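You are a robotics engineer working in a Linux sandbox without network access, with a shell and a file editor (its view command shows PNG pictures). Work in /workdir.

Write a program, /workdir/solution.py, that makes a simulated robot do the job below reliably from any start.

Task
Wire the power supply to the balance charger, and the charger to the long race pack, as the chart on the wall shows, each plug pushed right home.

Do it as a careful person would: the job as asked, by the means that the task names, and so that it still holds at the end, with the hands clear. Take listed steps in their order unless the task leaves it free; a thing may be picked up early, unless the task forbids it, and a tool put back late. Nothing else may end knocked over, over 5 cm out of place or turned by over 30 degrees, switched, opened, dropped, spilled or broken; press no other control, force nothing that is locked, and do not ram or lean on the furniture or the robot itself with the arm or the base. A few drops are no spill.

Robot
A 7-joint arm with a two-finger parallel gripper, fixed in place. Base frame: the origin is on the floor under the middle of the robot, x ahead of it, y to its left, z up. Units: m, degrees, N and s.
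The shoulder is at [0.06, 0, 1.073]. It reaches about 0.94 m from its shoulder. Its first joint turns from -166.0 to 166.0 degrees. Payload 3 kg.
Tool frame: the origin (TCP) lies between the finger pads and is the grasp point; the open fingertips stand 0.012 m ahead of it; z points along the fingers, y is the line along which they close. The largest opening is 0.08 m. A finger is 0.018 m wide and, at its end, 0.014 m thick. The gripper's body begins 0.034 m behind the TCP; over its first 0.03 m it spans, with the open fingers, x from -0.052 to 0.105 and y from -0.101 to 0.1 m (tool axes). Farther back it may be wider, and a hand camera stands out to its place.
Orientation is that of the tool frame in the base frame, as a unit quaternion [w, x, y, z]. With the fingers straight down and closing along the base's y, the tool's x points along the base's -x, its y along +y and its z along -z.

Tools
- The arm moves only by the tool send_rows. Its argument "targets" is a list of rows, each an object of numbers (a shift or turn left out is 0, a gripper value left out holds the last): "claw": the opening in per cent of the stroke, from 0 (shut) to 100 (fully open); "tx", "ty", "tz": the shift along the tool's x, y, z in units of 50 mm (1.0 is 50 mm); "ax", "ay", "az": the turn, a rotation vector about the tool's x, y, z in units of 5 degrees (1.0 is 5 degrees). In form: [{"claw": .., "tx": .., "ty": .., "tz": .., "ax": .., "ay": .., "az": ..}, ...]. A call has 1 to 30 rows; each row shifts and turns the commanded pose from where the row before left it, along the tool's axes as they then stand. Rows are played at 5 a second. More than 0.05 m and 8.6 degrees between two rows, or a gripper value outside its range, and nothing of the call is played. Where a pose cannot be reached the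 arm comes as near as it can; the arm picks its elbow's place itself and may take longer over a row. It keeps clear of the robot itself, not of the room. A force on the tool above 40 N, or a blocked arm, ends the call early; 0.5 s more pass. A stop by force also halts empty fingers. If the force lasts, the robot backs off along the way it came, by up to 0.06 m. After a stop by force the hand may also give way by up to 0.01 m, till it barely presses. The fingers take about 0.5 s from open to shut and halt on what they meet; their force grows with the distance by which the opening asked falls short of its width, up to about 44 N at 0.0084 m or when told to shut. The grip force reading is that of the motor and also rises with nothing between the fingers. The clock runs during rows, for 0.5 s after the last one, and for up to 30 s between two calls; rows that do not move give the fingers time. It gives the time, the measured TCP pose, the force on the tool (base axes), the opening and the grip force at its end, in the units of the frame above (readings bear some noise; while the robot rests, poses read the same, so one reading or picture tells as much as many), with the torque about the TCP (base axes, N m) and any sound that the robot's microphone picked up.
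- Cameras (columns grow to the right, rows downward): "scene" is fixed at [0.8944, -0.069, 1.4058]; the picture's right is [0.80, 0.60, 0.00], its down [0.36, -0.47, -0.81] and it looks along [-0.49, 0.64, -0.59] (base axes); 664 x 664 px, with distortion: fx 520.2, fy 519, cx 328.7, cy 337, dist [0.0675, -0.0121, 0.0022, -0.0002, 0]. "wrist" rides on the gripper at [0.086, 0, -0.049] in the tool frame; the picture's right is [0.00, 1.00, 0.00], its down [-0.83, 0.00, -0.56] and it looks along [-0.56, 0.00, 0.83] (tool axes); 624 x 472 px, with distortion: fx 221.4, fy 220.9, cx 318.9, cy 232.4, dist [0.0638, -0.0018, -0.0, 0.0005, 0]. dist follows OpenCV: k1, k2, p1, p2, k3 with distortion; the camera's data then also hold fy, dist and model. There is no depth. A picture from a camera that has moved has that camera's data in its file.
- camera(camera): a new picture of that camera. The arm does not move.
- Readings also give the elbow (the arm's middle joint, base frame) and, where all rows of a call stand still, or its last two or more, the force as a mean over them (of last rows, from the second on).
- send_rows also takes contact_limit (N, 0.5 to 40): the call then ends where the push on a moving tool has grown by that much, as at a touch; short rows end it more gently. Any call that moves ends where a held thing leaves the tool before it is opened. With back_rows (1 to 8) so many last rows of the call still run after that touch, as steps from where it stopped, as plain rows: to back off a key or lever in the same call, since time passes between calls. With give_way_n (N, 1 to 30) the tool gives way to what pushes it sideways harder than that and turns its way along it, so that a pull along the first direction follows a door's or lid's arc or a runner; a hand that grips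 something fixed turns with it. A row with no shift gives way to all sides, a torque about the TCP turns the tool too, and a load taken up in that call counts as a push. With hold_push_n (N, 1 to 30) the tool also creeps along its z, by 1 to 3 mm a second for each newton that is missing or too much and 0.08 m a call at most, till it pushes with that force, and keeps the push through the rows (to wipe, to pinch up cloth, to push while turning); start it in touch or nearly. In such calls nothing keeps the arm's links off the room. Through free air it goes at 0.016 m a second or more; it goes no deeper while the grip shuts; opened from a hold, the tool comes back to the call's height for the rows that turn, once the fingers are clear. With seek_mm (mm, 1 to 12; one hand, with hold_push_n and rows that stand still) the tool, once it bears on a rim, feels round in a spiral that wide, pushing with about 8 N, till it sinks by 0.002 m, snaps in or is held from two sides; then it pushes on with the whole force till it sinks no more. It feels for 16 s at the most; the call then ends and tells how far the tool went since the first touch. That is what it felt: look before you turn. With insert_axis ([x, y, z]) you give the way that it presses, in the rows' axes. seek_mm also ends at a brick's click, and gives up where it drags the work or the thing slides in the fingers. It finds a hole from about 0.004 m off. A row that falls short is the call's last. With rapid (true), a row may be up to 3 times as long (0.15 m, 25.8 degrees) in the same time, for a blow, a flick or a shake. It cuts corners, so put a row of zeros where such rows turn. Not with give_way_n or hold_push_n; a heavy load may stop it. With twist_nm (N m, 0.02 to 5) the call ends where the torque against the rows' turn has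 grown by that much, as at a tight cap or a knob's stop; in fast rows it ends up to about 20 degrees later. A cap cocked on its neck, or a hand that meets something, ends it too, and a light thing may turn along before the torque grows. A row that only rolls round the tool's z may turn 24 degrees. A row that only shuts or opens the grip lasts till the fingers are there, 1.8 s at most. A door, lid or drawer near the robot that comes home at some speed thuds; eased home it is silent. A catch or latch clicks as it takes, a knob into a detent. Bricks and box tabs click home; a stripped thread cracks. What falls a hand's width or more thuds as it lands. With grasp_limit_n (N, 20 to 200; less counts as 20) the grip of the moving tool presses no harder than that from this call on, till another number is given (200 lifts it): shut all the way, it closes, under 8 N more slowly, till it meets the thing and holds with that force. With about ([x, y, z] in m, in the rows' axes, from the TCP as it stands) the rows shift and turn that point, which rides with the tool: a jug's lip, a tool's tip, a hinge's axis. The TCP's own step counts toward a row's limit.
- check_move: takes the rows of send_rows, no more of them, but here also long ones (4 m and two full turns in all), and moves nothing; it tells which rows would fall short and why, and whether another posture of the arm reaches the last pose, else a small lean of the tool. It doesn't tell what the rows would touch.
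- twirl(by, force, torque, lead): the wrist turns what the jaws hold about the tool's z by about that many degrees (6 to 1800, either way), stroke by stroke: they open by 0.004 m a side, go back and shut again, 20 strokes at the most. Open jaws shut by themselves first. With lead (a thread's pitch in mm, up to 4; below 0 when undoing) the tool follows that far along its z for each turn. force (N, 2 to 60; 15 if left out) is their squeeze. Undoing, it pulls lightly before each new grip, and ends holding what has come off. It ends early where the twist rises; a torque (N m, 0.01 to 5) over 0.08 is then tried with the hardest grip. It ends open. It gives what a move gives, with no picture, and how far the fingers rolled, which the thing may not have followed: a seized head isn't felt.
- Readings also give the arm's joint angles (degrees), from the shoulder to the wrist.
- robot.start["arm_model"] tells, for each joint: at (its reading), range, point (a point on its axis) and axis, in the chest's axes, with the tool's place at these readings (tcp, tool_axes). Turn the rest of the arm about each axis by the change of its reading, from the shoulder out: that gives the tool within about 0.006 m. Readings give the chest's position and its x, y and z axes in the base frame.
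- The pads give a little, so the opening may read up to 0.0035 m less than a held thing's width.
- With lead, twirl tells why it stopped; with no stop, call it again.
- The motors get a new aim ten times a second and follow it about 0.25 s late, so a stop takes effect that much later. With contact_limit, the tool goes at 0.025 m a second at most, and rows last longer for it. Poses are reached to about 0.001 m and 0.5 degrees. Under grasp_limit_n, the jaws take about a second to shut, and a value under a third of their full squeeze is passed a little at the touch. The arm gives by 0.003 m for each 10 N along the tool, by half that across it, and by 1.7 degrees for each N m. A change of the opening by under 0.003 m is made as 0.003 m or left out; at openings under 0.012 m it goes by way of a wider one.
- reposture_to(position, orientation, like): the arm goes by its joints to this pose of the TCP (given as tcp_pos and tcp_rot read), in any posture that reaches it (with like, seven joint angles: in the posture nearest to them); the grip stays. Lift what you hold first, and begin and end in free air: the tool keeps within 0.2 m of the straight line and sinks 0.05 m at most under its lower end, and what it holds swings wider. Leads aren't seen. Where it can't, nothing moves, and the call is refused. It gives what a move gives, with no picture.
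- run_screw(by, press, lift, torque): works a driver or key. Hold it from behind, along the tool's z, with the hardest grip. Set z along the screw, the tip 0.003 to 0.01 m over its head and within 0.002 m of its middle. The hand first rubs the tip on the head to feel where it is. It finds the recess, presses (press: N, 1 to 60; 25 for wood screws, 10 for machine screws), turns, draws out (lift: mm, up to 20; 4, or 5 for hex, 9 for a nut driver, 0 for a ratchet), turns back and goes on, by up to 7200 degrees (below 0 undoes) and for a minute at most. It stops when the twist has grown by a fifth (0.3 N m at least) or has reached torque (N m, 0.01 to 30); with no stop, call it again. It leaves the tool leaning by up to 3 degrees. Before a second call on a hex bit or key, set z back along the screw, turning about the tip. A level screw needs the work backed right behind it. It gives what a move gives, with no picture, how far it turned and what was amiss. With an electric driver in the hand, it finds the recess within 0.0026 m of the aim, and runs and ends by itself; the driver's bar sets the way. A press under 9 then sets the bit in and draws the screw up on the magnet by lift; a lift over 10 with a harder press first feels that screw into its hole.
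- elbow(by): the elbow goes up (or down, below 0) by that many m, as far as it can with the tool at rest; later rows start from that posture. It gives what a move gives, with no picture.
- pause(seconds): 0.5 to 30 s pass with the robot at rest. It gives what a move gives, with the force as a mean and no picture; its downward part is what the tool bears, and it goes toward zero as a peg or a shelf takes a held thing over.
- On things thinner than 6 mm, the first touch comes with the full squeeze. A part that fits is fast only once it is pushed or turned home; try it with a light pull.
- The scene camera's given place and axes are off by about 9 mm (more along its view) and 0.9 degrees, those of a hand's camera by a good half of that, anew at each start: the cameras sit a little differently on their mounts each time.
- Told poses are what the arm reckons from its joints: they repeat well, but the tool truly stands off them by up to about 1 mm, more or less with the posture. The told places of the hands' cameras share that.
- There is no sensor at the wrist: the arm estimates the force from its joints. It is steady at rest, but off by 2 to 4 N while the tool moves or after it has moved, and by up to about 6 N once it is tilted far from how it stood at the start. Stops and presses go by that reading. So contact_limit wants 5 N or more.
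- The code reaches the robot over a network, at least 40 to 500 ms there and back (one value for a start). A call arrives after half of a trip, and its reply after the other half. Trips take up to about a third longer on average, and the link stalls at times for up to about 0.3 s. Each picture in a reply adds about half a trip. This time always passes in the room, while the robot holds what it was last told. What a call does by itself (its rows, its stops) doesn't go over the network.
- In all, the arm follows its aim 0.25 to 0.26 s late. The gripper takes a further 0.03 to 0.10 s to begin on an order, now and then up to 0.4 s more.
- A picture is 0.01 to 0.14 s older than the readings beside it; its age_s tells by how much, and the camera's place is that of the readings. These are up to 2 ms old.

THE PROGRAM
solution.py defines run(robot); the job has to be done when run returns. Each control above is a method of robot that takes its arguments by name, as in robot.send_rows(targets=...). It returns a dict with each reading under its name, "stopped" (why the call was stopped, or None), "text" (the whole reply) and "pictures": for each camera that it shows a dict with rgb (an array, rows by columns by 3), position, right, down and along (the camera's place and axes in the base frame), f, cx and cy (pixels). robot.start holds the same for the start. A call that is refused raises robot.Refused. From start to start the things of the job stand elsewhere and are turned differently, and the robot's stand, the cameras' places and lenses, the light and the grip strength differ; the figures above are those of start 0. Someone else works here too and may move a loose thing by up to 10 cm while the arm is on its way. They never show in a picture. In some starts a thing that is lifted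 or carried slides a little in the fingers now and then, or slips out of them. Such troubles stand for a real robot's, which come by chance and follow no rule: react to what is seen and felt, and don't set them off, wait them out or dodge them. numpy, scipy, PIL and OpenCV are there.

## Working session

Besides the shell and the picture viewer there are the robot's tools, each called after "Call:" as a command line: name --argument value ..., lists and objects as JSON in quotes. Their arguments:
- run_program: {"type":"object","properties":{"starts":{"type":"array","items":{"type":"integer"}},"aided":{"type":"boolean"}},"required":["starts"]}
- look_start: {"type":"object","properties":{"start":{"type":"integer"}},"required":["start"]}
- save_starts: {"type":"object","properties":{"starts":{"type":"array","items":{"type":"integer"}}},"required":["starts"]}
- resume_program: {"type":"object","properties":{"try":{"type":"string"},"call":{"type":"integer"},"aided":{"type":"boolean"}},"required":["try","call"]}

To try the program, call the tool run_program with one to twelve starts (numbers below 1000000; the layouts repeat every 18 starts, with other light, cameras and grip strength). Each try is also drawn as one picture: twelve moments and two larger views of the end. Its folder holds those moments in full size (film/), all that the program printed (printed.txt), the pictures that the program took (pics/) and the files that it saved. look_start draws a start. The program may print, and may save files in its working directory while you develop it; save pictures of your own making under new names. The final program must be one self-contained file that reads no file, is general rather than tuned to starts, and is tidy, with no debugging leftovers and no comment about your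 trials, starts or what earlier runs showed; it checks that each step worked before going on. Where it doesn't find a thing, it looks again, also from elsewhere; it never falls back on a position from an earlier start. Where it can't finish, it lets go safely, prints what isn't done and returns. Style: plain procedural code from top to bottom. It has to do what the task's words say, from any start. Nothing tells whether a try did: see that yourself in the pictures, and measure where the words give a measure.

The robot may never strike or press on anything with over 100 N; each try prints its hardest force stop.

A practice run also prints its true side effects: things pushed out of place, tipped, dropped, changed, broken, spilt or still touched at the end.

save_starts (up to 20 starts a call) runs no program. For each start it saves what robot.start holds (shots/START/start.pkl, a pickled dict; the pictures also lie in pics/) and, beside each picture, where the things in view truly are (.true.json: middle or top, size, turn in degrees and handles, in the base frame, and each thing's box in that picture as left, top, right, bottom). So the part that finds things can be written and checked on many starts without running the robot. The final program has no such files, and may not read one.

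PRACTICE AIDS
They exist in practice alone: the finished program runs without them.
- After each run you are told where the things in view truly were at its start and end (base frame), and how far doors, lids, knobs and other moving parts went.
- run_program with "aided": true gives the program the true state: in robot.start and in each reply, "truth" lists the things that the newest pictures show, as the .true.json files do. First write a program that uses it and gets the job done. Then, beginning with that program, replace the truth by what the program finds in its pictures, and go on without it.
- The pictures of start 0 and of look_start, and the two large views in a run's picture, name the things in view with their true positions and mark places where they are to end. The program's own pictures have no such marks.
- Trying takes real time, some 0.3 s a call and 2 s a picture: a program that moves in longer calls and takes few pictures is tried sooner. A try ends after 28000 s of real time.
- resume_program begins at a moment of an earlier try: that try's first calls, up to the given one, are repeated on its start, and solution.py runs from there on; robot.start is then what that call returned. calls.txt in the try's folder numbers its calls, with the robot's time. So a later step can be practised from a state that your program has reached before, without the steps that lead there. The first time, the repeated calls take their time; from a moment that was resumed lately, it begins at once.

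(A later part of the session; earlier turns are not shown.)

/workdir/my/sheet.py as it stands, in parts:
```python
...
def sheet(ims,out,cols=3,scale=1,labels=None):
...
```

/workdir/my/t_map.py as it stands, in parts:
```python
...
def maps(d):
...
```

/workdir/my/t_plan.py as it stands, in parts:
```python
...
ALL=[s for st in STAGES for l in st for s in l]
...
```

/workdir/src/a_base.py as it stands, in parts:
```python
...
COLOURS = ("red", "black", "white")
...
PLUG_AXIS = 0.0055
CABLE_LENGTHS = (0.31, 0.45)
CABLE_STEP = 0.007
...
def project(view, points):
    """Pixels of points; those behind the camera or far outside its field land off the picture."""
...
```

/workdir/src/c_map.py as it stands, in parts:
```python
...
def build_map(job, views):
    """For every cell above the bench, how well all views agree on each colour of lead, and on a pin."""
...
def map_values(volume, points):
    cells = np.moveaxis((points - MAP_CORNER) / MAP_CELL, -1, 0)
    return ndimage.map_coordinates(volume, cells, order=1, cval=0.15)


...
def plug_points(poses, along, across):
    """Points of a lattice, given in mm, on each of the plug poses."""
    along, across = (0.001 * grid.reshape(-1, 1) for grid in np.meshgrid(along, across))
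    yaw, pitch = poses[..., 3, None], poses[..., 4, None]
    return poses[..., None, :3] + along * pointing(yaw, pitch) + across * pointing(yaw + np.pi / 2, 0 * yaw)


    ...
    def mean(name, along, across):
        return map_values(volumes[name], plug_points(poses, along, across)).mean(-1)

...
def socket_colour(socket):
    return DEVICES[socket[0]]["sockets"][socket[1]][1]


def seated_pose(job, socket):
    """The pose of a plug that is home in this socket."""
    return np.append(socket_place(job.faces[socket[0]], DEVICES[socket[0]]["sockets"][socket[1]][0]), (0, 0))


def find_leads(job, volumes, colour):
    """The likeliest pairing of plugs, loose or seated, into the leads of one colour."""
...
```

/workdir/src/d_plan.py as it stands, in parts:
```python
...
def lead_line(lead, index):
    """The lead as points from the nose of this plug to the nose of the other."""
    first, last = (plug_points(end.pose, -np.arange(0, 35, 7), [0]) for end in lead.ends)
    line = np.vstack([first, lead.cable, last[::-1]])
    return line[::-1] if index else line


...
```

View /workdir/my/z.png

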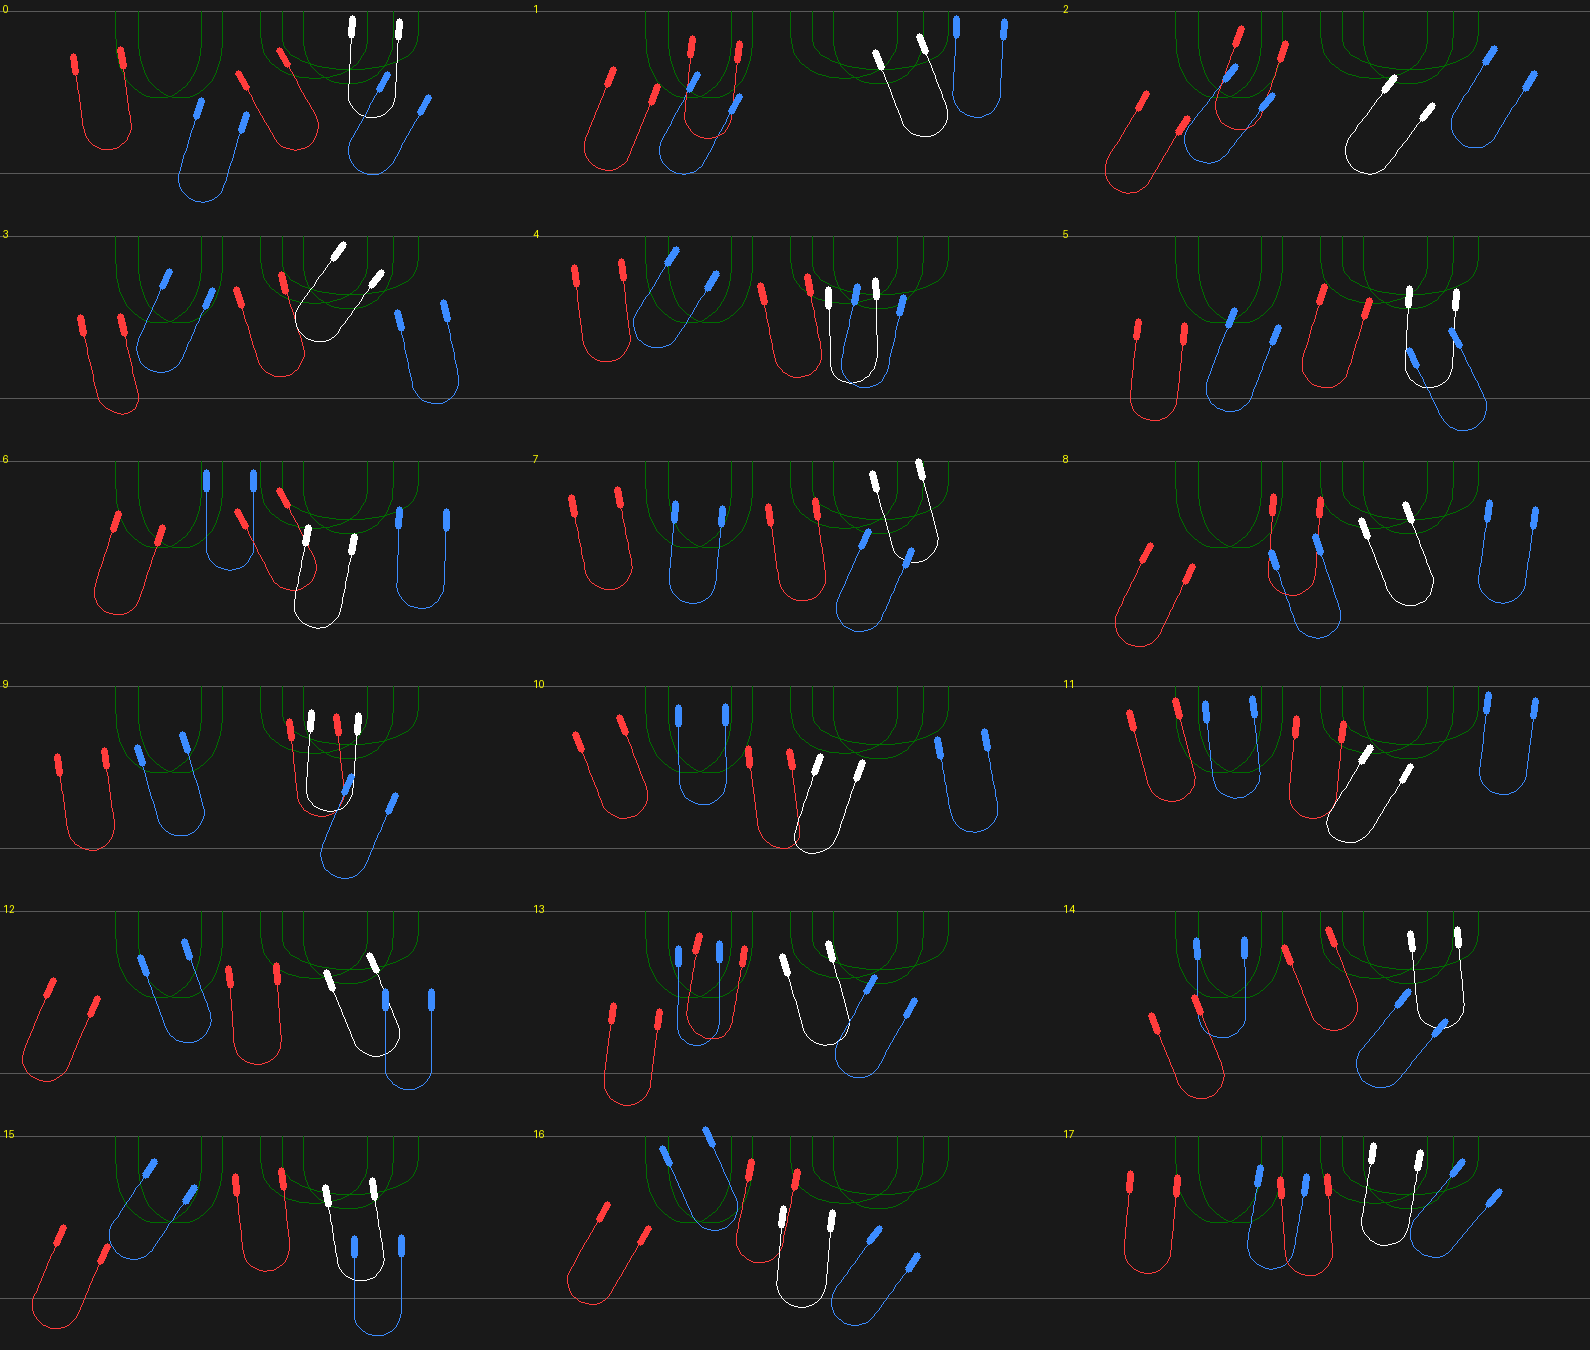

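```bash
cd /workdir && sed -i 's/CABLE_LENGTHS = (0.31, 0.45)/CABLE_LENGTHS = (0.305, 0.35)/' src/a_base.py && cat > my/t3.py <<'EOF'
exec(open('my/t_plan.py').read().split("if __name__=='__main__':\n  ims=[]\n  for d,tg in (('0','6')")[0])
S={c:([],[]) for c in COLOURS}; ims=[];labs=[]
for d,tags in (('007_start0','1,9,14'),('007_start7','1,7,9,11'),('007_start13','1,3,8,11,12'),('007_start4','1,2'),('007_start11','1,2'),('007_start15','1,2'),('006_start5','1,4')):
    for tag,job,V,T in maps(d):
        if tag[:-3] not in tags.split(','): continue
        job.seated={s for s in ALL if any(np.linalg.norm(seated_pose(job,s)[:3]-t[1][:3])<0.006 for t in T)}
        vol=build_map(job,V[-9:])
        for s in ALL:
            c=socket_colour(s); S[c][s in job.seated].append(map_values(vol[c],plug_points(seated_pose(job,s),np.linspace(-34,-14,6),[-2,0,2])).mean())
        leads=[l for c in COLOURS for l in find_leads(job,vol,c)]
        print(d[9:],tag,' '.join('%s%.0f/%d'%(l.colour[0],l.cost,len(l.cable)) for l in leads))
        for a,b in combinations(leads,2):
            if all(e.socket for e in a.ends+b.ends): continue
            A,B=lead_line(a,0),lead_line(b,0); g=np.linalg.norm(A[:,None,:2]-B[:,:2],axis=2)
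            for i,j in np.argwhere((g<0.006)&(g==ndimage.minimum_filter(g,9))):
                if max(A[i,2],B[j,2])>0.016: continue
                v=min(V,key=lambda v:np.linalg.norm(v.position[:2]+[0.04,0]-A[i,:2])); c=project(v,A[i]).astype(int)
                if min(c)<20: continue
                im=v.rgb[c[1]-20:c[1]+20,c[0]-20:c[0]+20]; ims.append(cv2.resize((255*(im/255.)**.7).astype(np.uint8),(160,160),interpolation=cv2.INTER_CUBIC)); labs.append('%s %s %s%.1f %s%.1f'%(d[9:],tag[:-3],a.colour[0],A[i,2]*1000,b.colour[0],B[j,2]*1000))
for c in S: print(c,'empty max %.2f'%max(S[c][0]),'seated',np.sort(S[c][1]).round(2)[:8])
sheet(ims[:40],'my/z.png',8,1,labs)
EOF
python3 my/t3.py
```

```text
0 1map r5/47 r5/47 b11/47 b7/47 w9/47
0 9map r9/47 r8/47 b10/47 b8/47 w12/48
0 14map r9/47 r8/47 b10/47 b12/47 w11/47
7 1map r5/47 r6/47 b5/47 b12/47 w9/48
7 7map r8/47 r7/47 b12/47 b14/47 w9/47
7 9map r8/47 r8/47 b13/49 b15/48 w11/47
7 11map r8/47 r7/47 b11/47 b9/47 w12/47
13 1map r9/47 r5/47 b6/47 b13/51 w12/47
13 3map r9/47 r5/47 b11/47 b13/51 w12/47
13 8map r8/47 r5/47 b13/47 b11/47 w13/47
13 11map r8/47 r9/47 b14/47 b10/47 w15/47
13 12map r11/47 r12/45 b13/47 b10/47 w19/47
4 1map r5/47 r5/47 b5/47 b6/47 w8/48
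4 2map r4/47 r6/47 b8/47 b5/47 w9/49
11 1map r5/47 r5/47 b5/47 b7/48 w10/47
11 2map r6/47 r6/47 b8/47 b7/48 w10/47
15 1map r7/47 r4/47 b6/47 b14/48 w8/47
15 2map r6/47 r4/48 b12/46 b6/47 w8/47
5 1map r7/47 r6/47 b20/51 b22/51 w10/47
5 4map r9/47 r7/48 b10/47 b22/50 w11/48
red empty max 0.08 seated [0.77 0.79 0.79 0.79 0.8  0.8  0.83 0.84]
black empty max 0.15 seated [0.21 0.29 0.31 0.33 0.38 0.5  0.51 0.53]
white empty max 0.10 seated [0.66 0.69 0.73 0.73 0.74 0.74 0.79]
```

View /workdir/my/z.png

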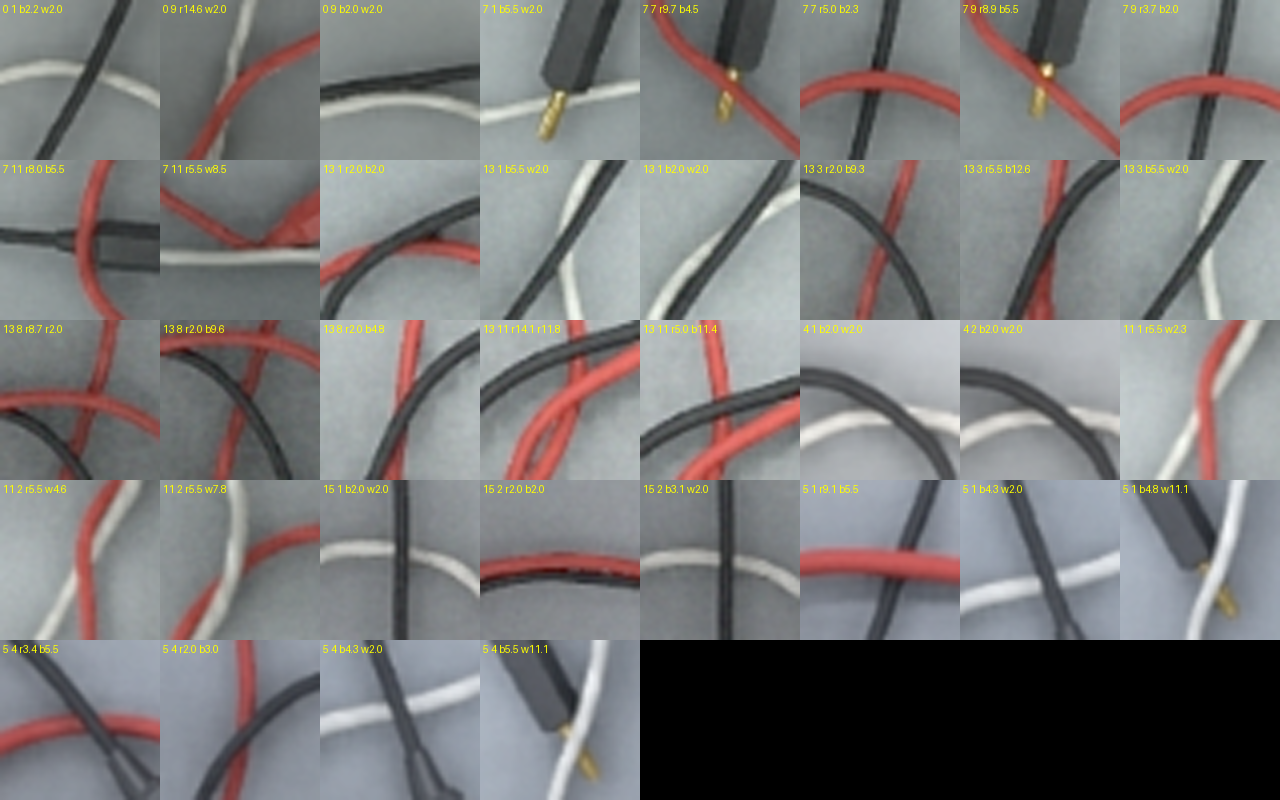

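```bash
cd /workdir && ls . src my runs | head -150 && wc -l src/* && cat my/mk.sh
```

```text
.:
my
pics
runs
shots
solution.py
src
start0

my:
ba0.py
ba1.py
ba2.py
clean.py
design.py
e1.py
e2.py
e3.py
exp.py
exp2.py
geo.py
head0.py
ih.py
lay.py
lg.py
mk.sh
o.npy
o1.txt
o2.txt
scene0.png
scene1.png
scene2.png
sheet.py
show.py
t1.py
t2.py
t3.py
t_ih.py
t_ih2.py
t_ih3.py
t_map.py
t_plan.py
t_spot.py
t_tr.py
z.png
z2.png

runs:
002_start1
003_start4
004_start4
005_start0
005_start1
005_start10
005_start13
005_start15
005_start16
005_start2
005_start4
005_start6
005_start7
005_start8
005_start9
006_start0
006_start11
006_start13
006_start15
006_start5
006_start7
007_start0
007_start11
007_start13
007_start15
007_start4
007_start7
008_start4
009_start4
010_start4
011_start4
012_start15
013_start0
014_start0
014_start11
014_start15
014_start7
015_start0
016_start4
017_start0
017_start13
017_start15
017_start4
017_start7

src:
a_base.py
b_survey.py
c_map.py
d_plan.py
e_act.py
x_aided.py
x_dev.py
  198 src/a_base.py
  182 src/b_survey.py
  227 src/c_map.py
  206 src/d_plan.py
  140 src/e_act.py
   93 src/x_aided.py
   68 src/x_dev.py
 1114 total
cd /workdir; cat src/a_base.py src/b_survey.py src/c_map.py src/d_plan.py src/e_act.py > my/clean.py
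if [ "$1" = dev ]; then cat my/clean.py src/x_dev.py > solution.py; else cp my/clean.py solution.py; fi
python3 -c "import solution"
```

```bash
cd /workdir && cat src/a_base.py src/b_survey.py
```

```text
"""Wire the supply to the charger, and the charger to the pack, as the wall chart shows.

The hand camera measures the ten sockets and, with them, its own mounting. Then, lead by lead, the
program maps the cables in three dimensions, takes a plug where fingers and hand have room, and
pushes it into its socket until it snaps home. Lengths are in m, angles in radians unless named.
"""
from itertools import combinations
from types import SimpleNamespace

import cv2
import numpy as np
from scipy import ndimage
from scipy.optimize import least_squares
from scipy.spatial.transform import Rotation

UP = np.array([0.0, 0.0, 1.0])
BENCH_GUESS = 0.75
BENCH_DEPTH = 0.29
SOCKET_HEIGHT = 0.042
SOCKET_RADIUS = 0.009

# Along each face, from its first socket to the right: the sockets, and the ends of the housing.
# "beside" is roughly how far that first socket lies from the charger's.
DEVICES = {
    "charger": dict(sockets={"IN +": (0.0, "red"), "IN -": (0.038, "black"), "OUT +": (0.106, "red"),
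                             "OUT -": (0.144, "black"), "BAL": (0.182, "white")},
                    ends=(-0.021, 0.206), height=0.078, proud=0.0, beside=0.0),
    "supply": dict(sockets={"+": (0.0, "red"), "-": (0.040, "black")},
                   ends=(-0.088, 0.069), height=0.084, proud=0.0, beside=-0.153),
    "pack": dict(sockets={"+": (0.0, "red"), "BAL": (0.045, "white"), "-": (0.090, "black")},
                 ends=(-0.032, 0.122), height=0.072, proud=0.006, beside=0.297),
}

# Places of the hand camera for the survey: along the faces, before them, height, swing and tilt in degrees.
SURVEY_VIEWS = ((0.37, 0.14, 0.17, -30, -15), (0.40, 0.10, 0.17, 80, 0), (0.34, 0.09, 0.13, 25, 30),
                (0.21, 0.10, 0.17, 85, 0), (0.14, 0.12, 0.17, -25, -15), (0.07, 0.12, 0.12, 10, 30),
                (0.02, 0.10, 0.17, -80, 0), (-0.09, 0.09, 0.15, -30, 25), (-0.19, 0.10, 0.17, -75, 0),
                (-0.15, 0.12, 0.17, 30, -12))

# The leads. A plug's pose is (x, y, z of its nose, where the pin begins; yaw; pitch).
COLOURS = ("red", "black", "white")
PIN_LENGTH = {"red": 0.015, "black": 0.015, "white": 0.009}
PLUG_COUNT = {"red": 4, "black": 4, "white": 2}
PLUG_LENGTH = 0.036
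PLUG_AXIS = 0.0055
CABLE_LENGTHS = (0.305, 0.35)
CABLE_STEP = 0.007

# The map of the bench, in the bench's frame.
MAP_CORNER = np.array([-0.39, -0.555, -0.005])
MAP_CELL = np.array([0.0015, 0.0015, 0.0035])
MAP_SHAPE = (310, 630, 24)
MAP_VIEWS = ((-0.13, 0.20), (-0.25, 0.21), (-0.25, 0.06), (-0.13, 0.00), (-0.25, -0.10), (-0.13, -0.17),
             (-0.25, -0.27), (-0.13, -0.36), (-0.25, -0.43))

# The wiring of the chart, in two stages: the sockets that each lead joins, the left one first.
STAGES = (((("supply", "+"), ("charger", "IN +")), (("supply", "-"), ("charger", "IN -"))),
          ((("charger", "OUT +"), ("pack", "+")), (("charger", "BAL"), ("pack", "BAL")),
           (("charger", "OUT -"), ("pack", "-"))))

# Handling: the tilt of the fingers, heights of the tool point, and where on the bench the hand may work.
TILT = np.radians(8)
GRIP_HEIGHT = 0.0145
CARRY_HEIGHT = 0.074
CLEAR_HEIGHT = 0.115
WORK_AREA = np.array([(-0.26, -0.50), (-0.04, 0.31)])
BENCH_RIGHT_END = -0.575


class GiveUp(Exception):
    """The job cannot be carried on safely."""


# ---------------------------------------------------------------- geometry

def heading(angle):
    return np.array([np.cos(angle), np.sin(angle), 0.0])


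def wrap(angle):
    return (angle + np.pi) % (2 * np.pi) - np.pi


def hand_axes(yaw, tilt=TILT):
    """Tool axes with the fingers down, the camera behind them and the tips tilted forward by tilt."""
    level = np.column_stack([-heading(yaw), heading(yaw + np.pi / 2), -UP])
    return level @ Rotation.from_rotvec([0, -tilt, 0]).as_matrix()


# ---------------------------------------------------------------- moving

def tool_pose(job):
    """The measured pose of the tool in job.frame, the frame that all poses and views are kept in."""
    w, x, y, z = job.reading["tcp_rot"]
    origin, axes = job.frame
    return (job.reading["tcp_pos"] - origin) @ axes, axes.T @ Rotation.from_quat([x, y, z, w]).as_matrix()


def rows_between(start, end, step, turn=np.radians(8)):
    (p0, r0), (p1, r1) = start, end
    spin = Rotation.from_matrix(r0.T @ r1).as_rotvec()
    count = max(1, int(np.ceil(max(np.linalg.norm(p1 - p0) / step, np.linalg.norm(spin) / turn))))
    rows = []
    for i in range(count):
        axes = r0 @ Rotation.from_rotvec(spin * i / count).as_matrix()
        values = np.r_[axes.T @ (p1 - p0) / 0.05, np.degrees(spin) / 5] / count
        rows.append(dict(zip(("tx", "ty", "tz", "ax", "ay", "az"), map(float, values))))
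    return rows


def send(job, rows, **limits):
    """Play rows; False if a force ended them early. job.heard collects the sounds."""
    for i in range(0, len(rows), 30):
        job.reading = job.robot.send_rows(targets=rows[i:i + 30], **limits)
        job.heard += "".join(line for line in job.reading["text"].split("\n") if line.startswith("heard"))
        if job.reading["stopped"]:
            job.aim = tool_pose(job)
            return False
    return True


def travel(job, poses, step=0.04, opening=None, **limits):
    """Move through the poses and come to rest. False if the last one was not reached."""
    rows = []
    for start, end in zip([job.aim] + poses[:-1], poses):
        rows += rows_between(start, end, step)
    if opening is not None:
        rows[0]["claw"] = float(100 * opening / 0.08)
    if not send(job, rows + [dict(tx=0.0)], **limits):
        return False
    reached = np.linalg.norm(tool_pose(job)[0] - poses[-1][0]) < 0.004
    job.aim = poses[-1] if reached else tool_pose(job)
    return reached


def move(job, position, axes=None, **options):
    return travel(job, [(np.array(position, float), job.aim[1] if axes is None else axes)], **options)


def set_opening(job, opening):
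    send(job, [dict(claw=float(100 * opening / 0.08)), dict(tx=0.0), dict(tx=0.0)])
    return job.reading["grip_width"]


# ---------------------------------------------------------------- cameras

def as_view(picture):
    return SimpleNamespace(
        rgb=np.asarray(picture["rgb"]), position=np.array(picture["position"], float),
        axes=np.column_stack([picture["right"], picture["down"], picture["along"]]),
        focal=np.array([picture["f"], picture.get("fy", picture["f"])], float),
        centre=np.array([picture["cx"], picture["cy"]], float),
        dist=np.array(picture.get("dist", np.zeros(5)), float))


def remounted(view, mount):
    """The view with the camera shifted by mount[:3] and turned by mount[3:] in its own axes."""
    return SimpleNamespace(**{**vars(view), "position": view.position + view.axes @ mount[:3],
                              "axes": view.axes @ Rotation.from_rotvec(mount[3:]).as_matrix()})


def take_picture(job, camera="wrist"):
    view = as_view(job.robot.camera(camera=camera)["pictures"][camera])
    origin, axes = job.frame
    view.position, view.axes = (view.position - origin) @ axes, axes.T @ view.axes
    return view


def project(view, points):
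    """Pixels of points; those behind the camera or far outside its field land off the picture."""
    local = (points - view.position) @ view.axes
    depth = np.maximum(local[..., 2], 1e-6)
    x, y = np.clip(local[..., 0] / depth, -2.5, 2.5), np.clip(local[..., 1] / depth, -2.5, 2.5)
    k1, k2, p1, p2, k3 = view.dist
    r2 = x * x + y * y
    bounded = np.minimum(r2, 4.0)
    gain = 1 + bounded * (k1 + bounded * (k2 + bounded * k3))
    bent = np.stack([x * gain + 2 * p1 * x * y + p2 * (r2 + 2 * x * x),
                     y * gain + 2 * p2 * x * y + p1 * (r2 + 2 * y * y)], -1)
    return np.where(local[..., 2:] > 1e-3, bent * view.focal + view.centre, -1000.0)


def sample(image, pixels, outside=0):
    pixels = pixels.astype(np.float32)
    return cv2.remap(image, pixels[..., 0], pixels[..., 1], cv2.INTER_LINEAR, borderValue=(outside,) * 4)


def plane_grid(origin, along_columns, along_rows, columns, rows):
    i, j = np.meshgrid(np.arange(columns), np.arange(rows))
    return origin + i[..., None] * along_columns + j[..., None] * along_rows


def camera_pose(place, yaw, tilt):
    """The tool pose that puts the hand camera at place."""
    axes = hand_axes(yaw, tilt)
    return place - axes @ np.array([0.086, 0.0, -0.049]), axes


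# ---------------------------------------------------------------- finding the sockets

def spot_charger(view):
    """The charger's first socket and its facing, from the olive display in its teal top; or None."""
    cell = 0.002
    grid = plane_grid(np.array([-1.1, -1.1, BENCH_GUESS + DEVICES["charger"]["height"]]),
                      np.array([cell, 0, 0]), np.array([0, cell, 0]), 1100, 1100)
    red, green, blue = np.moveaxis(sample(view.rgb, project(view, grid)).astype(np.float32), -1, 0)
    teal = (np.minimum(green, blue) - red > 0.22 * (green + red) + 4).astype(np.uint8)
    contours, family = cv2.findContours(teal, cv2.RETR_CCOMP, cv2.CHAIN_APPROX_NONE)
    best, least = None, 0.6
    for contour, (_, _, _, parent) in zip(contours, family[0] if contours else []):
        if parent < 0 or len(contour) < 40 or cv2.contourArea(contours[parent]) * cell ** 2 < 0.015:
            continue
        inside = cv2.drawContours(np.zeros_like(teal), [contour], 0, 1, -1) > 0
        points = grid[inside][:, :2]
        spread, axes = np.linalg.eigh(np.cov(points.T))
        short, long = np.sqrt(12 * spread)
        misfit = abs(np.log(long / 0.083)) + abs(np.log(short / 0.030)) \
            + abs(np.log(len(points) * cell ** 2 / (long * short)))
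        if misfit < least and np.median(green[inside]) > 1.03 * np.median(blue[inside]):
            middle = np.append(points.mean(0), BENCH_GUESS + SOCKET_HEIGHT)
            inward = axes[:, 0] * np.sign(axes[:, 0] @ middle[:2])
            yaw = np.arctan2(inward[1], inward[0])
            best, least = (middle - 0.057 * heading(yaw) + 0.056 * heading(yaw + np.pi / 2), yaw), misfit
    return best


def locate_charger(job):
    """Try the first pictures, then look round with the hand camera from where the hand stands."""
    for camera in ("scene", "wrist"):
        found = spot_charger(as_view(job.robot.start["pictures"][camera]))
        if found:
            return found
    position = job.aim[0]
    first = np.arctan2(position[1], position[0])
    for swing in np.radians([0, -35, -70, -35, 0, 35]):
        move(job, 0.47 * heading(first + swing) + (BENCH_GUESS + 0.35) * UP, hand_axes(first + swing, 0), opening=0.08)
        for camera in ("scene", "wrist"):
            found = spot_charger(take_picture(job, camera))
            if found:
                return found
    raise GiveUp("the charger was not found")


def socket_place(face, offset):
    """face is (x, y, z of the first socket, yaw of the way in)."""
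    return face[:3] + offset * heading(face[3] - np.pi / 2)


def socket_match(view, middle, yaw, colour, half_width, half_height, cell):
    """How well each point of a patch of the face round middle looks like a socket, and the points."""
    margin = round((0.0065 if colour == "white" else SOCKET_RADIUS + 0.002) / cell)
    radius = np.hypot(*np.mgrid[-margin:margin + 1, -margin:margin + 1]) * cell
    hole, collar, rim = (np.clip((radius - r) / max(0.0008, 2 * cell) + 0.5, 0, 1)
                         for r in (0.002, 0.0029, SOCKET_RADIUS))
    pattern = {"red": collar - rim, "black": rim + 0.3 * (hole - collar), "white": hole}[colour]
    columns, rows = round(half_width / cell) + margin, round(half_height / cell) + margin
    right, down = cell * heading(yaw - np.pi / 2), -cell * UP
    grid = plane_grid(middle - columns * right - rows * down, right, down, 2 * columns + 1, 2 * rows + 1)
    patch = sample(view.rgb.astype(np.float32), project(view, grid))
    channel = patch[..., 0] - patch[..., 1] if colour == "red" else patch[..., 1]
    score = cv2.matchTemplate(np.ascontiguousarray(channel), pattern.astype(np.float32), cv2.TM_CCOEFF_NORMED)
    redness = cv2.blur((patch[..., 0] - patch[..., 1]) / (patch[..., 0] + patch[..., 1] + 1), (margin, margin))
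    inner = (slice(margin, -margin),) * 2
    return np.where((redness[inner] > 0.2) == (colour == "red"), score, 0), grid[inner]


def spot_face(view, name, guess):
    """The face whose red and black sockets are spaced as this device's, near guess; or None."""
    sockets = [s for s in DEVICES[name]["sockets"].values() if s[1] != "white"]
    span = sockets[-1][0]
    found = {}
    for colour in ("red", "black"):
        score, grid = socket_match(view, socket_place(guess, span / 2), guess[3], colour,
                                   span / 2 + 0.06, 0.035, 0.0007)
        peaks = (score > 0.55) & (score == ndimage.maximum_filter(score, 13))
        rays = grid[peaks] - view.position
        found[colour] = view.position + rays * (guess[2] - view.position[2]) / rays[:, 2:], score[peaks]
    best, most = None, 0.0
    for first in found["red"][0]:
        for last in found["black"][0]:
            yaw = np.arctan2(*(last - first)[1::-1]) + np.pi / 2
            scale = np.linalg.norm(last - first) / span
            if abs(scale - 1) > 0.2 or abs(wrap(yaw - guess[3])) > np.radians(25):
                continue
            face = np.append(first, guess[3] + wrap(yaw - guess[3]))
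            scores = [found[colour][1][np.linalg.norm(found[colour][0] - socket_place(face, offset * scale), axis=1)
                                       < 0.005].max(initial=0) for offset, colour in sockets]
            if min(scores) > 0 and sum(scores) > most:
                best, most = face, sum(scores)
    return best


def socket_pixel(view, place, yaw, colour, reach):
    """The pixel of the socket's middle, sought within reach of place; None if it is not clearly seen."""
    score, grid = socket_match(view, place, yaw, colour, reach, reach, 0.00025)
    j, i = np.unravel_index(score.argmax(), score.shape)
    if score[j, i] < 0.8 or not (0 < j < len(score) - 1 and 0 < i < len(score) - 1):
        return None
    middle = grid[j, i].copy()
    for before, after, stride in ((score[j, i - 1], score[j, i + 1], grid[j, i + 1] - grid[j, i]),
                                  (score[j - 1, i], score[j + 1, i], grid[j + 1, i] - grid[j, i])):
        middle += stride * 0.5 * (before - after) / (before - 2 * score[j, i] + after - 1e-9)
    return project(view, middle)


def adjust(job, views, reach):
    """Fit the faces and the camera's mounting to the sockets seen. Gives the good sightings per device."""
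    names = list(job.faces)
    sightings = []
    for view in views:
        seen = remounted(view, job.mount)
        for name, face in job.faces.items():
            for offset, colour in DEVICES[name]["sockets"].values():
                place = socket_place(face, offset)
                distance = np.linalg.norm(place - seen.position)
                if distance < 0.28 and (place - seen.position) @ heading(face[3]) > 0.4 * distance:
                    pixel = socket_pixel(seen, place, face[3], colour, reach)
                    if pixel is not None:
                        sightings.append((name, view, offset, pixel))
    start = np.concatenate([job.mount] + [job.faces[name] for name in names])

    def misfit(values):
        faces = dict(zip(names, values[6:].reshape(-1, 4)))
        pixels = [project(remounted(view, values[:6]), socket_place(faces[name], offset)) - pixel
                  for name, view, offset, pixel in sightings]
        return np.concatenate(pixels + [values[:3] * 40, values[3:6] * 20, values[6:] - start[6:],
                                        np.diff(values[8::4]) * 1000, np.diff(values[9::4]) * 100])

    fit = least_squares(misfit, start, loss="soft_l1", f_scale=0.6, x_scale=0.002)
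    job.mount = fit.x[:6]
    job.faces = dict(zip(names, fit.x[6:].reshape(-1, 4)))
    errors = np.linalg.norm(fit.fun[:2 * len(sightings)].reshape(-1, 2), axis=1)
    return {name: sum(s[0] == name and error < 1.5 for s, error in zip(sightings, errors)) for name in names}


def view_face(job, face, along, before, height, swing, tilt):
    """A picture from a place given relative to a face's first socket; swing and tilt in degrees."""
    place = socket_place(face, along) - before * heading(face[3]) + (height - SOCKET_HEIGHT) * UP
    position, axes = camera_pose(place, face[3] + np.radians(swing), np.radians(tilt))
    above = np.append(position[:2], max(position[2], job.aim[0][2]))
    travel(job, [(above, axes), (position, axes)], opening=0.012)
    return take_picture(job)


def survey(job):
    """Measure the faces and how the hand camera sits, and change to the bench's frame.

    That frame lies on the bench under the charger's first socket, with x into the sockets.
    """
    guess = np.append(*locate_charger(job))
    views = []
    for name, device in DEVICES.items():
        if name != "charger":
            guess = np.append(socket_place(job.faces["charger"], device["beside"]), job.faces["charger"][3])
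        middle = max(offset for offset, _ in device["sockets"].values()) / 2
        for shift, before, height in ((0, 0.13, 0.15), (0, 0.16, 0.18), (-0.04, 0.15, 0.16), (0.04, 0.15, 0.16)):
            near = np.append(socket_place(guess, shift), guess[3])
            view = view_face(job, near, middle, before, height, 0, 15)
            face = spot_face(remounted(view, job.mount), name, near)
            if face is not None:
                break
        else:
            raise GiveUp(f"the sockets of the {name} were not found")
        job.faces[name] = face
        views.append(view)
        adjust(job, views, 0.006)
    for rise in (0.0, 0.02):
        for along, before, height, swing, tilt in SURVEY_VIEWS:
            views.append(view_face(job, job.faces["charger"], along, before, height + rise, swing, tilt))
            adjust(job, views, 0.01)
        counts = adjust(job, views, 0.003)
        if all(counts[name] >= 2.5 * len(device["sockets"]) for name, device in DEVICES.items()):
            break
    else:
        raise GiveUp("the sockets could not be measured")
    first = job.faces["charger"]
    origin, axes = first[:3] - SOCKET_HEIGHT * UP, Rotation.from_rotvec(first[3] * UP).as_matrix()
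    job.frame = origin, axes
    job.aim = (job.aim[0] - origin) @ axes, axes.T @ job.aim[1]
    job.faces = {name: np.append((face[:3] - origin) @ axes, face[3] - first[3]) for name, face in job.faces.items()}
```

```bash
cd /workdir && cat src/c_map.py
```

```text
# ---------------------------------------------------------------- mapping the leads

def ramp(value, low, high):
    return np.clip((value - low) / (high - low), 0, 1)


def hand_mask(view, tool, opening):
    """1 where the hand hides the picture."""
    mask = np.zeros(view.rgb.shape[:2], np.uint8)
    half = opening / 2
    outlines = [[(x, y, z) for x in (-0.011, 0.011) for y, z in
                 ((half + 0.016, 0.014), (-half - 0.016, 0.014), (half + 0.034, -0.036), (-half - 0.034, -0.036))],
                [(x, y, -0.032) for x in (-0.036, 0.034) for y in np.linspace(-0.11, 0.11, 9)]]
    for outline in outlines:
        pixels = project(view, tool[0] + np.array(outline) @ tool[1].T)
        cv2.fillConvexPoly(mask, cv2.convexHull(np.vstack([pixels, pixels + (0, 400)]).astype(np.int32)), 1)
    return mask


def colour_scores(view, window):
    """Per pixel, how much it looks like red, black or white lead, or like a pin, against its surroundings."""
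    rgb = cv2.GaussianBlur(view.rgb, (0, 0), 0.5)
    around = cv2.medianBlur(rgb, window) + np.float32(6)
    grey = np.median(around[::4, ::4][:len(around) // 8].reshape(-1, 3), axis=0)
    lift = np.log((rgb + np.float32(6)) / around)
    red, green, blue = np.moveaxis(np.log(rgb * (grey.mean() / grey) + 20), -1, 0)
    redness, yellowness = red - green, green - blue
    plain = ramp(np.maximum(redness, yellowness), 0.3, 0.18)
    dark = ramp(-lift[..., 1], 0.25, 0.75)
    return np.dstack([ramp(redness - 1.2 * np.maximum(yellowness, 0), 0.2, 0.5),
                      np.minimum(ndimage.grey_closing(dark, 7), 3 * dark) * plain,
                      ramp(lift[..., 0] + 0.5 * (lift[..., 0] - lift[..., 2]), 0.06, 0.2) * plain,
                      ramp(yellowness, 0.1, 0.32) * ramp(redness - yellowness, 0.1, -0.1)]).astype(np.float32)


def build_map(job, views):
    """For every cell above the bench, how well all views agree on each colour of lead, and on a pin."""
    columns, rows, layers = MAP_SHAPE
    total = np.full((layers, rows, columns, 4), 0.3 * np.log(0.2), np.float32)
    weight = np.full_like(total, 0.3)
    x, y = (MAP_CORNER[i] + MAP_CELL[i] * np.arange(MAP_SHAPE[i], dtype=np.float32) for i in (0, 1))
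    for view in views:
        scores = colour_scores(view, 2 * int(4.5 / view.position[2]) + 1)
        hidden = np.dstack([np.delete(scores[..., :3], i, -1).max(-1) for i in range(3)] + [0 * view.hidden])
        trust = ((1 - 0.8 * hidden) * (1 - view.hidden[..., None])).astype(np.float32)
        matrix = np.array([[view.focal[0], 0, view.centre[0]], [0, view.focal[1], view.centre[1]], [0, 0, 1]])
        images = [cv2.undistort(image, matrix, view.dist) for image in (trust * np.log(0.06 + scores), trust)]
        near = np.minimum(1, 0.07 / ((x - view.position[0]) ** 2 + (y[:, None] - view.position[1]) ** 2
                                     + view.position[2] ** 2))[..., None].astype(np.float32) ** 2
        for k in range(layers):
            corner = MAP_CORNER + k * MAP_CELL[2] * UP - view.position
            warp = matrix @ view.axes.T @ np.column_stack([np.diag(MAP_CELL)[:, :2], corner])
            for target, image in zip((total, weight), images):
                target[k] += near * cv2.warpPerspective(image, warp, (columns, rows),
                                                        flags=cv2.INTER_LINEAR | cv2.WARP_INVERSE_MAP)
    volume = np.exp(total / weight)
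    for front, right, left, _ in device_boxes(job):
        volume[:, np.searchsorted(y, right):np.searchsorted(y, left), np.searchsorted(x, front):] = 0
    return dict(zip(COLOURS + ("pin",), np.ascontiguousarray(volume.transpose(3, 2, 1, 0))))


def device_boxes(job):
    """Each housing as (x of its front, y of its right end, y of its left end, height)."""
    return [(job.faces[name][0] - device["proud"], job.faces[name][1] - device["ends"][1],
             job.faces[name][1] - device["ends"][0], device["height"]) for name, device in DEVICES.items()]


def map_values(volume, points):
    cells = np.moveaxis((points - MAP_CORNER) / MAP_CELL, -1, 0)
    return ndimage.map_coordinates(volume, cells, order=1, cval=0.15)


def pointing(yaw, pitch):
    return np.stack([np.cos(yaw) * np.cos(pitch), np.sin(yaw) * np.cos(pitch), np.sin(pitch)], -1)


def plug_points(poses, along, across):
    """Points of a lattice, given in mm, on each of the plug poses."""
    along, across = (0.001 * grid.reshape(-1, 1) for grid in np.meshgrid(along, across))
    yaw, pitch = poses[..., 3, None], poses[..., 4, None]
    return poses[..., None, :3] + along * pointing(yaw, pitch) + across * pointing(yaw + np.pi / 2, 0 * yaw)


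def plug_score(volumes, colour, poses):
    """About 1 where a pose fits the body, the pin and the first bit of cable of a loose plug."""
    def mean(name, along, across):
        return map_values(volumes[name], plug_points(poses, along, across)).mean(-1)

    pin = np.linspace(2, 1000 * PIN_LENGTH[colour] - 2, 5)
    body = np.linspace(-25, -1.5, 7)
    return (0.5 * (mean(colour, body, [-4, 0, 4]) - 0.7 * mean(colour, body[1:], [-9, 9]))
            + 0.15 * (mean(colour, [-1.5], [-3, 0, 3]) - mean(colour, [2.5, 5], [-3, 0, 3]))
            + 0.15 * (mean(colour, [-32, -36, -40], [0]) - mean(colour, [-36, -40], [-7, 7]))
            + 0.3 * (mean("pin", pin, [0]) - mean("pin", pin, [-5, 5]))
            - 2.0 * abs(poses[..., 2] - PLUG_AXIS) - 0.15 * abs(poses[..., 4]))


def fit_plug(volumes, colour, pose):
    steps = np.stack(np.meshgrid(*[[0, -1, 1]] * 5), -1).reshape(-1, 5) * (0.002, 0.002, 0.002, 0.08, 0.08)
    for scale in (1, 1, 0.7, 0.5, 0.35, 0.25, 0.15):
        poses = pose + scale * steps
        scores = plug_score(volumes, colour, poses)
        pose = poses[scores.argmax()]
    return pose, scores.max()


def find_plugs(volumes, colour):
    """Poses and scores of what may be loose plugs, the best first."""
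    yaw, ahead = (grid.ravel() for grid in np.meshgrid(np.radians(np.arange(0, 360, 10)), np.arange(3, 28, 4) / 1000))
    guesses = []
    for layer, count in ((3, 40), (5, 16), (7, 12), (9, 12), (11, 12)):
        thick = ndimage.uniform_filter(volumes[colour][..., layer], 7)
        thick[ndimage.maximum_filter(volumes["pin"][..., layer], 41) < 0.25] *= 0.7
        cells = np.argwhere((thick > 0.35) & (thick == ndimage.maximum_filter(thick, 9)))
        for i, j in cells[np.argsort(-thick[tuple(cells.T)])[:count]]:
            noses = MAP_CORNER + MAP_CELL * (i, j, layer) + ahead[:, None] * pointing(yaw, 0 * yaw)
            poses = np.column_stack([noses, yaw, 0 * yaw])
            scores = plug_score(volumes, colour, poses)
            guesses.append((poses[scores.argmax()], scores.max()))
    fits = [fit_plug(volumes, colour, pose) for pose, _ in sorted(guesses, key=lambda guess: -guess[1])[:24]]
    plugs = []
    for pose, score in sorted(fits, key=lambda fit: -fit[1]):
        middles = [plug_points(other, [-15], [0])[0] for other in [pose] + [plug[0] for plug in plugs]]
        if all(np.linalg.norm(middles[0] - other) > 0.011 for other in middles[1:]):
            plugs.append((pose, score))
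    return plugs


def trace_cable(volume, pose, others):
    """Follow the cable out of a plug by beam search. Gives (cost, points) of the best way to each other plug."""
    bend, dip = (grid.ravel() for grid in np.meshgrid(np.radians([0, -7, 7, -15, 15, -28, 28]),
                                                      np.radians([0, -10, 10])))
    rears = np.array([plug_points(other, [-1000 * PLUG_LENGTH], [0])[0] for other in others])
    points = plug_points(pose, [-1000 * PLUG_LENGTH], [0])
    yaw, pitch, cost = np.array([pose[3] + np.pi]), np.array([-pose[4]]), np.zeros(1)
    history = [(points, None)]
    ways = [(np.inf, None)] * len(others)
    shortest, longest = CABLE_LENGTHS
    for step in range(1, round(longest / CABLE_STEP) + 1):
        parent = np.repeat(np.arange(len(cost)), len(bend))
        yaw, pitch = (yaw[:, None] + bend).ravel(), np.clip(0.9 * pitch[:, None] + dip, -1.1, 1.1).ravel()
        points = points[parent] + CABLE_STEP * pointing(yaw, pitch)
        points[:, 2] = np.maximum(points[:, 2], np.where(points[:, 0] > -BENCH_DEPTH, 0.002, -0.005))
        side = 0.006 * pointing(yaw + np.pi / 2, 0 * yaw)
        ridge = map_values(volume, points) - 0.25 * (map_values(volume, points + side) + map_values(volume, points - side))
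        cost = (cost[:, None] + 1.5 * bend ** 2 + 2.0 * dip ** 2).ravel() + 1 - np.sqrt(np.clip(ridge, 0, 1)) \
            + 2.0 * abs(points[:, 2])
        gaps = np.linalg.norm(points[:, None] - rears, axis=2)
        length = step * CABLE_STEP
        order = np.argsort(cost + 100 * np.maximum(gaps.min(1) + length - longest, 0))[:4000]
        cells = np.round(np.column_stack([points[order] / (0.002, 0.002, 0.003), yaw[order] / 0.2]))
        keep = order[np.sort(np.unique(cells @ (1e9, 1e6, 1e3, 1), return_index=True)[1])[:500]]
        points, yaw, pitch, cost, gaps = points[keep], yaw[keep], pitch[keep], cost[keep], gaps[keep]
        history.append((points, parent[keep]))
        if length < shortest:
            continue
        if cost.min() > min(way[0] for way in ways) + 6:
            break
        for n, other in enumerate(others):
            totals = cost + (gaps[:, n] / 0.005) ** 2 + 2 * wrap(yaw - other[3]) ** 2
            index, way = totals.argmin(), []
            if totals[index] < ways[n][0]:
                for layer, parents in history[::-1]:
                    way.append(layer[index])
                    index = 0 if parents is None else parents[index]
                ways[n] = totals.min(), np.array(way[::-1])
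    return ways


def socket_colour(socket):
    return DEVICES[socket[0]]["sockets"][socket[1]][1]


def seated_pose(job, socket):
    """The pose of a plug that is home in this socket."""
    return np.append(socket_place(job.faces[socket[0]], DEVICES[socket[0]]["sockets"][socket[1]][0]), (0, 0))


def find_leads(job, volumes, colour):
    """The likeliest pairing of plugs, loose or seated, into the leads of one colour."""
    ends = [SimpleNamespace(pose=seated_pose(job, socket), socket=socket, score=0.6)
            for socket in sorted(job.seated) if socket_colour(socket) == colour]
    loose = [SimpleNamespace(pose=pose, socket=None, score=score) for pose, score in find_plugs(volumes, colour)
             if score > 0.25 and all(np.linalg.norm(plug_points(pose, [-15], [0]) - plug_points(end.pose, [-15], [0]))
                                     > 0.018 for end in ends)]
    ends += loose[:PLUG_COUNT[colour] - len(ends) + 2]
    if len(ends) < 2:
        return []
    ways = [trace_cable(volumes[colour], end.pose, [other.pose for other in ends if other is not end])
            if n < PLUG_COUNT[colour] or end.score > 0.4 else [(np.inf, None)] * len(ends) for n, end in enumerate(ends)]
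    leads = []
    for i, j in combinations(range(len(ends)), 2):
        (there, forth), (back, reverse) = ways[i][j - 1], ways[j][i]
        cost = min(there, back) + 25 * (max(0.55 - ends[i].score, 0) + max(0.55 - ends[j].score, 0))
        if cost < 40:
            leads.append(SimpleNamespace(colour=colour, ends=[ends[i], ends[j]], cost=cost,
                                         cable=forth if there < back else reverse[::-1]))
    for count in range(PLUG_COUNT[colour] // 2, 0, -1):
        sets = [chosen for chosen in combinations(leads, count)
                if len({id(end) for lead in chosen for end in lead.ends}) == 2 * count]
        if sets:
            return list(min(sets, key=lambda chosen: sum(lead.cost for lead in chosen)))
    return []


def hand_view(job):
    view = remounted(take_picture(job), job.mount)
    view.hidden = hand_mask(view, tool_pose(job), job.reading["grip_width"])
    return view


def map_leads(job):
    """Look over the bench and find all five leads; look again from other places if one is missing."""
    for shift in ((0, 0, 0.22), (-0.02, -0.05, 0.20), (0.03, 0.04, 0.25), (0, 0, 0.18)):
        places = [np.append(place, 0) + shift for place in MAP_VIEWS]
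        views = []
        for place in places if job.aim[0][1] > -0.1 else places[::-1]:
            move(job, *camera_pose(place, 0, np.radians(-15)), opening=0.012)
            views.append(hand_view(job))
        volumes = build_map(job, views)
        leads = [lead for colour in COLOURS for lead in find_leads(job, volumes, colour)]
        if 2 * len(leads) == sum(PLUG_COUNT.values()):
            job.seated = {end.socket for lead in leads for end in lead.ends if end.socket}
            return leads
    raise GiveUp("not all leads were found")
```

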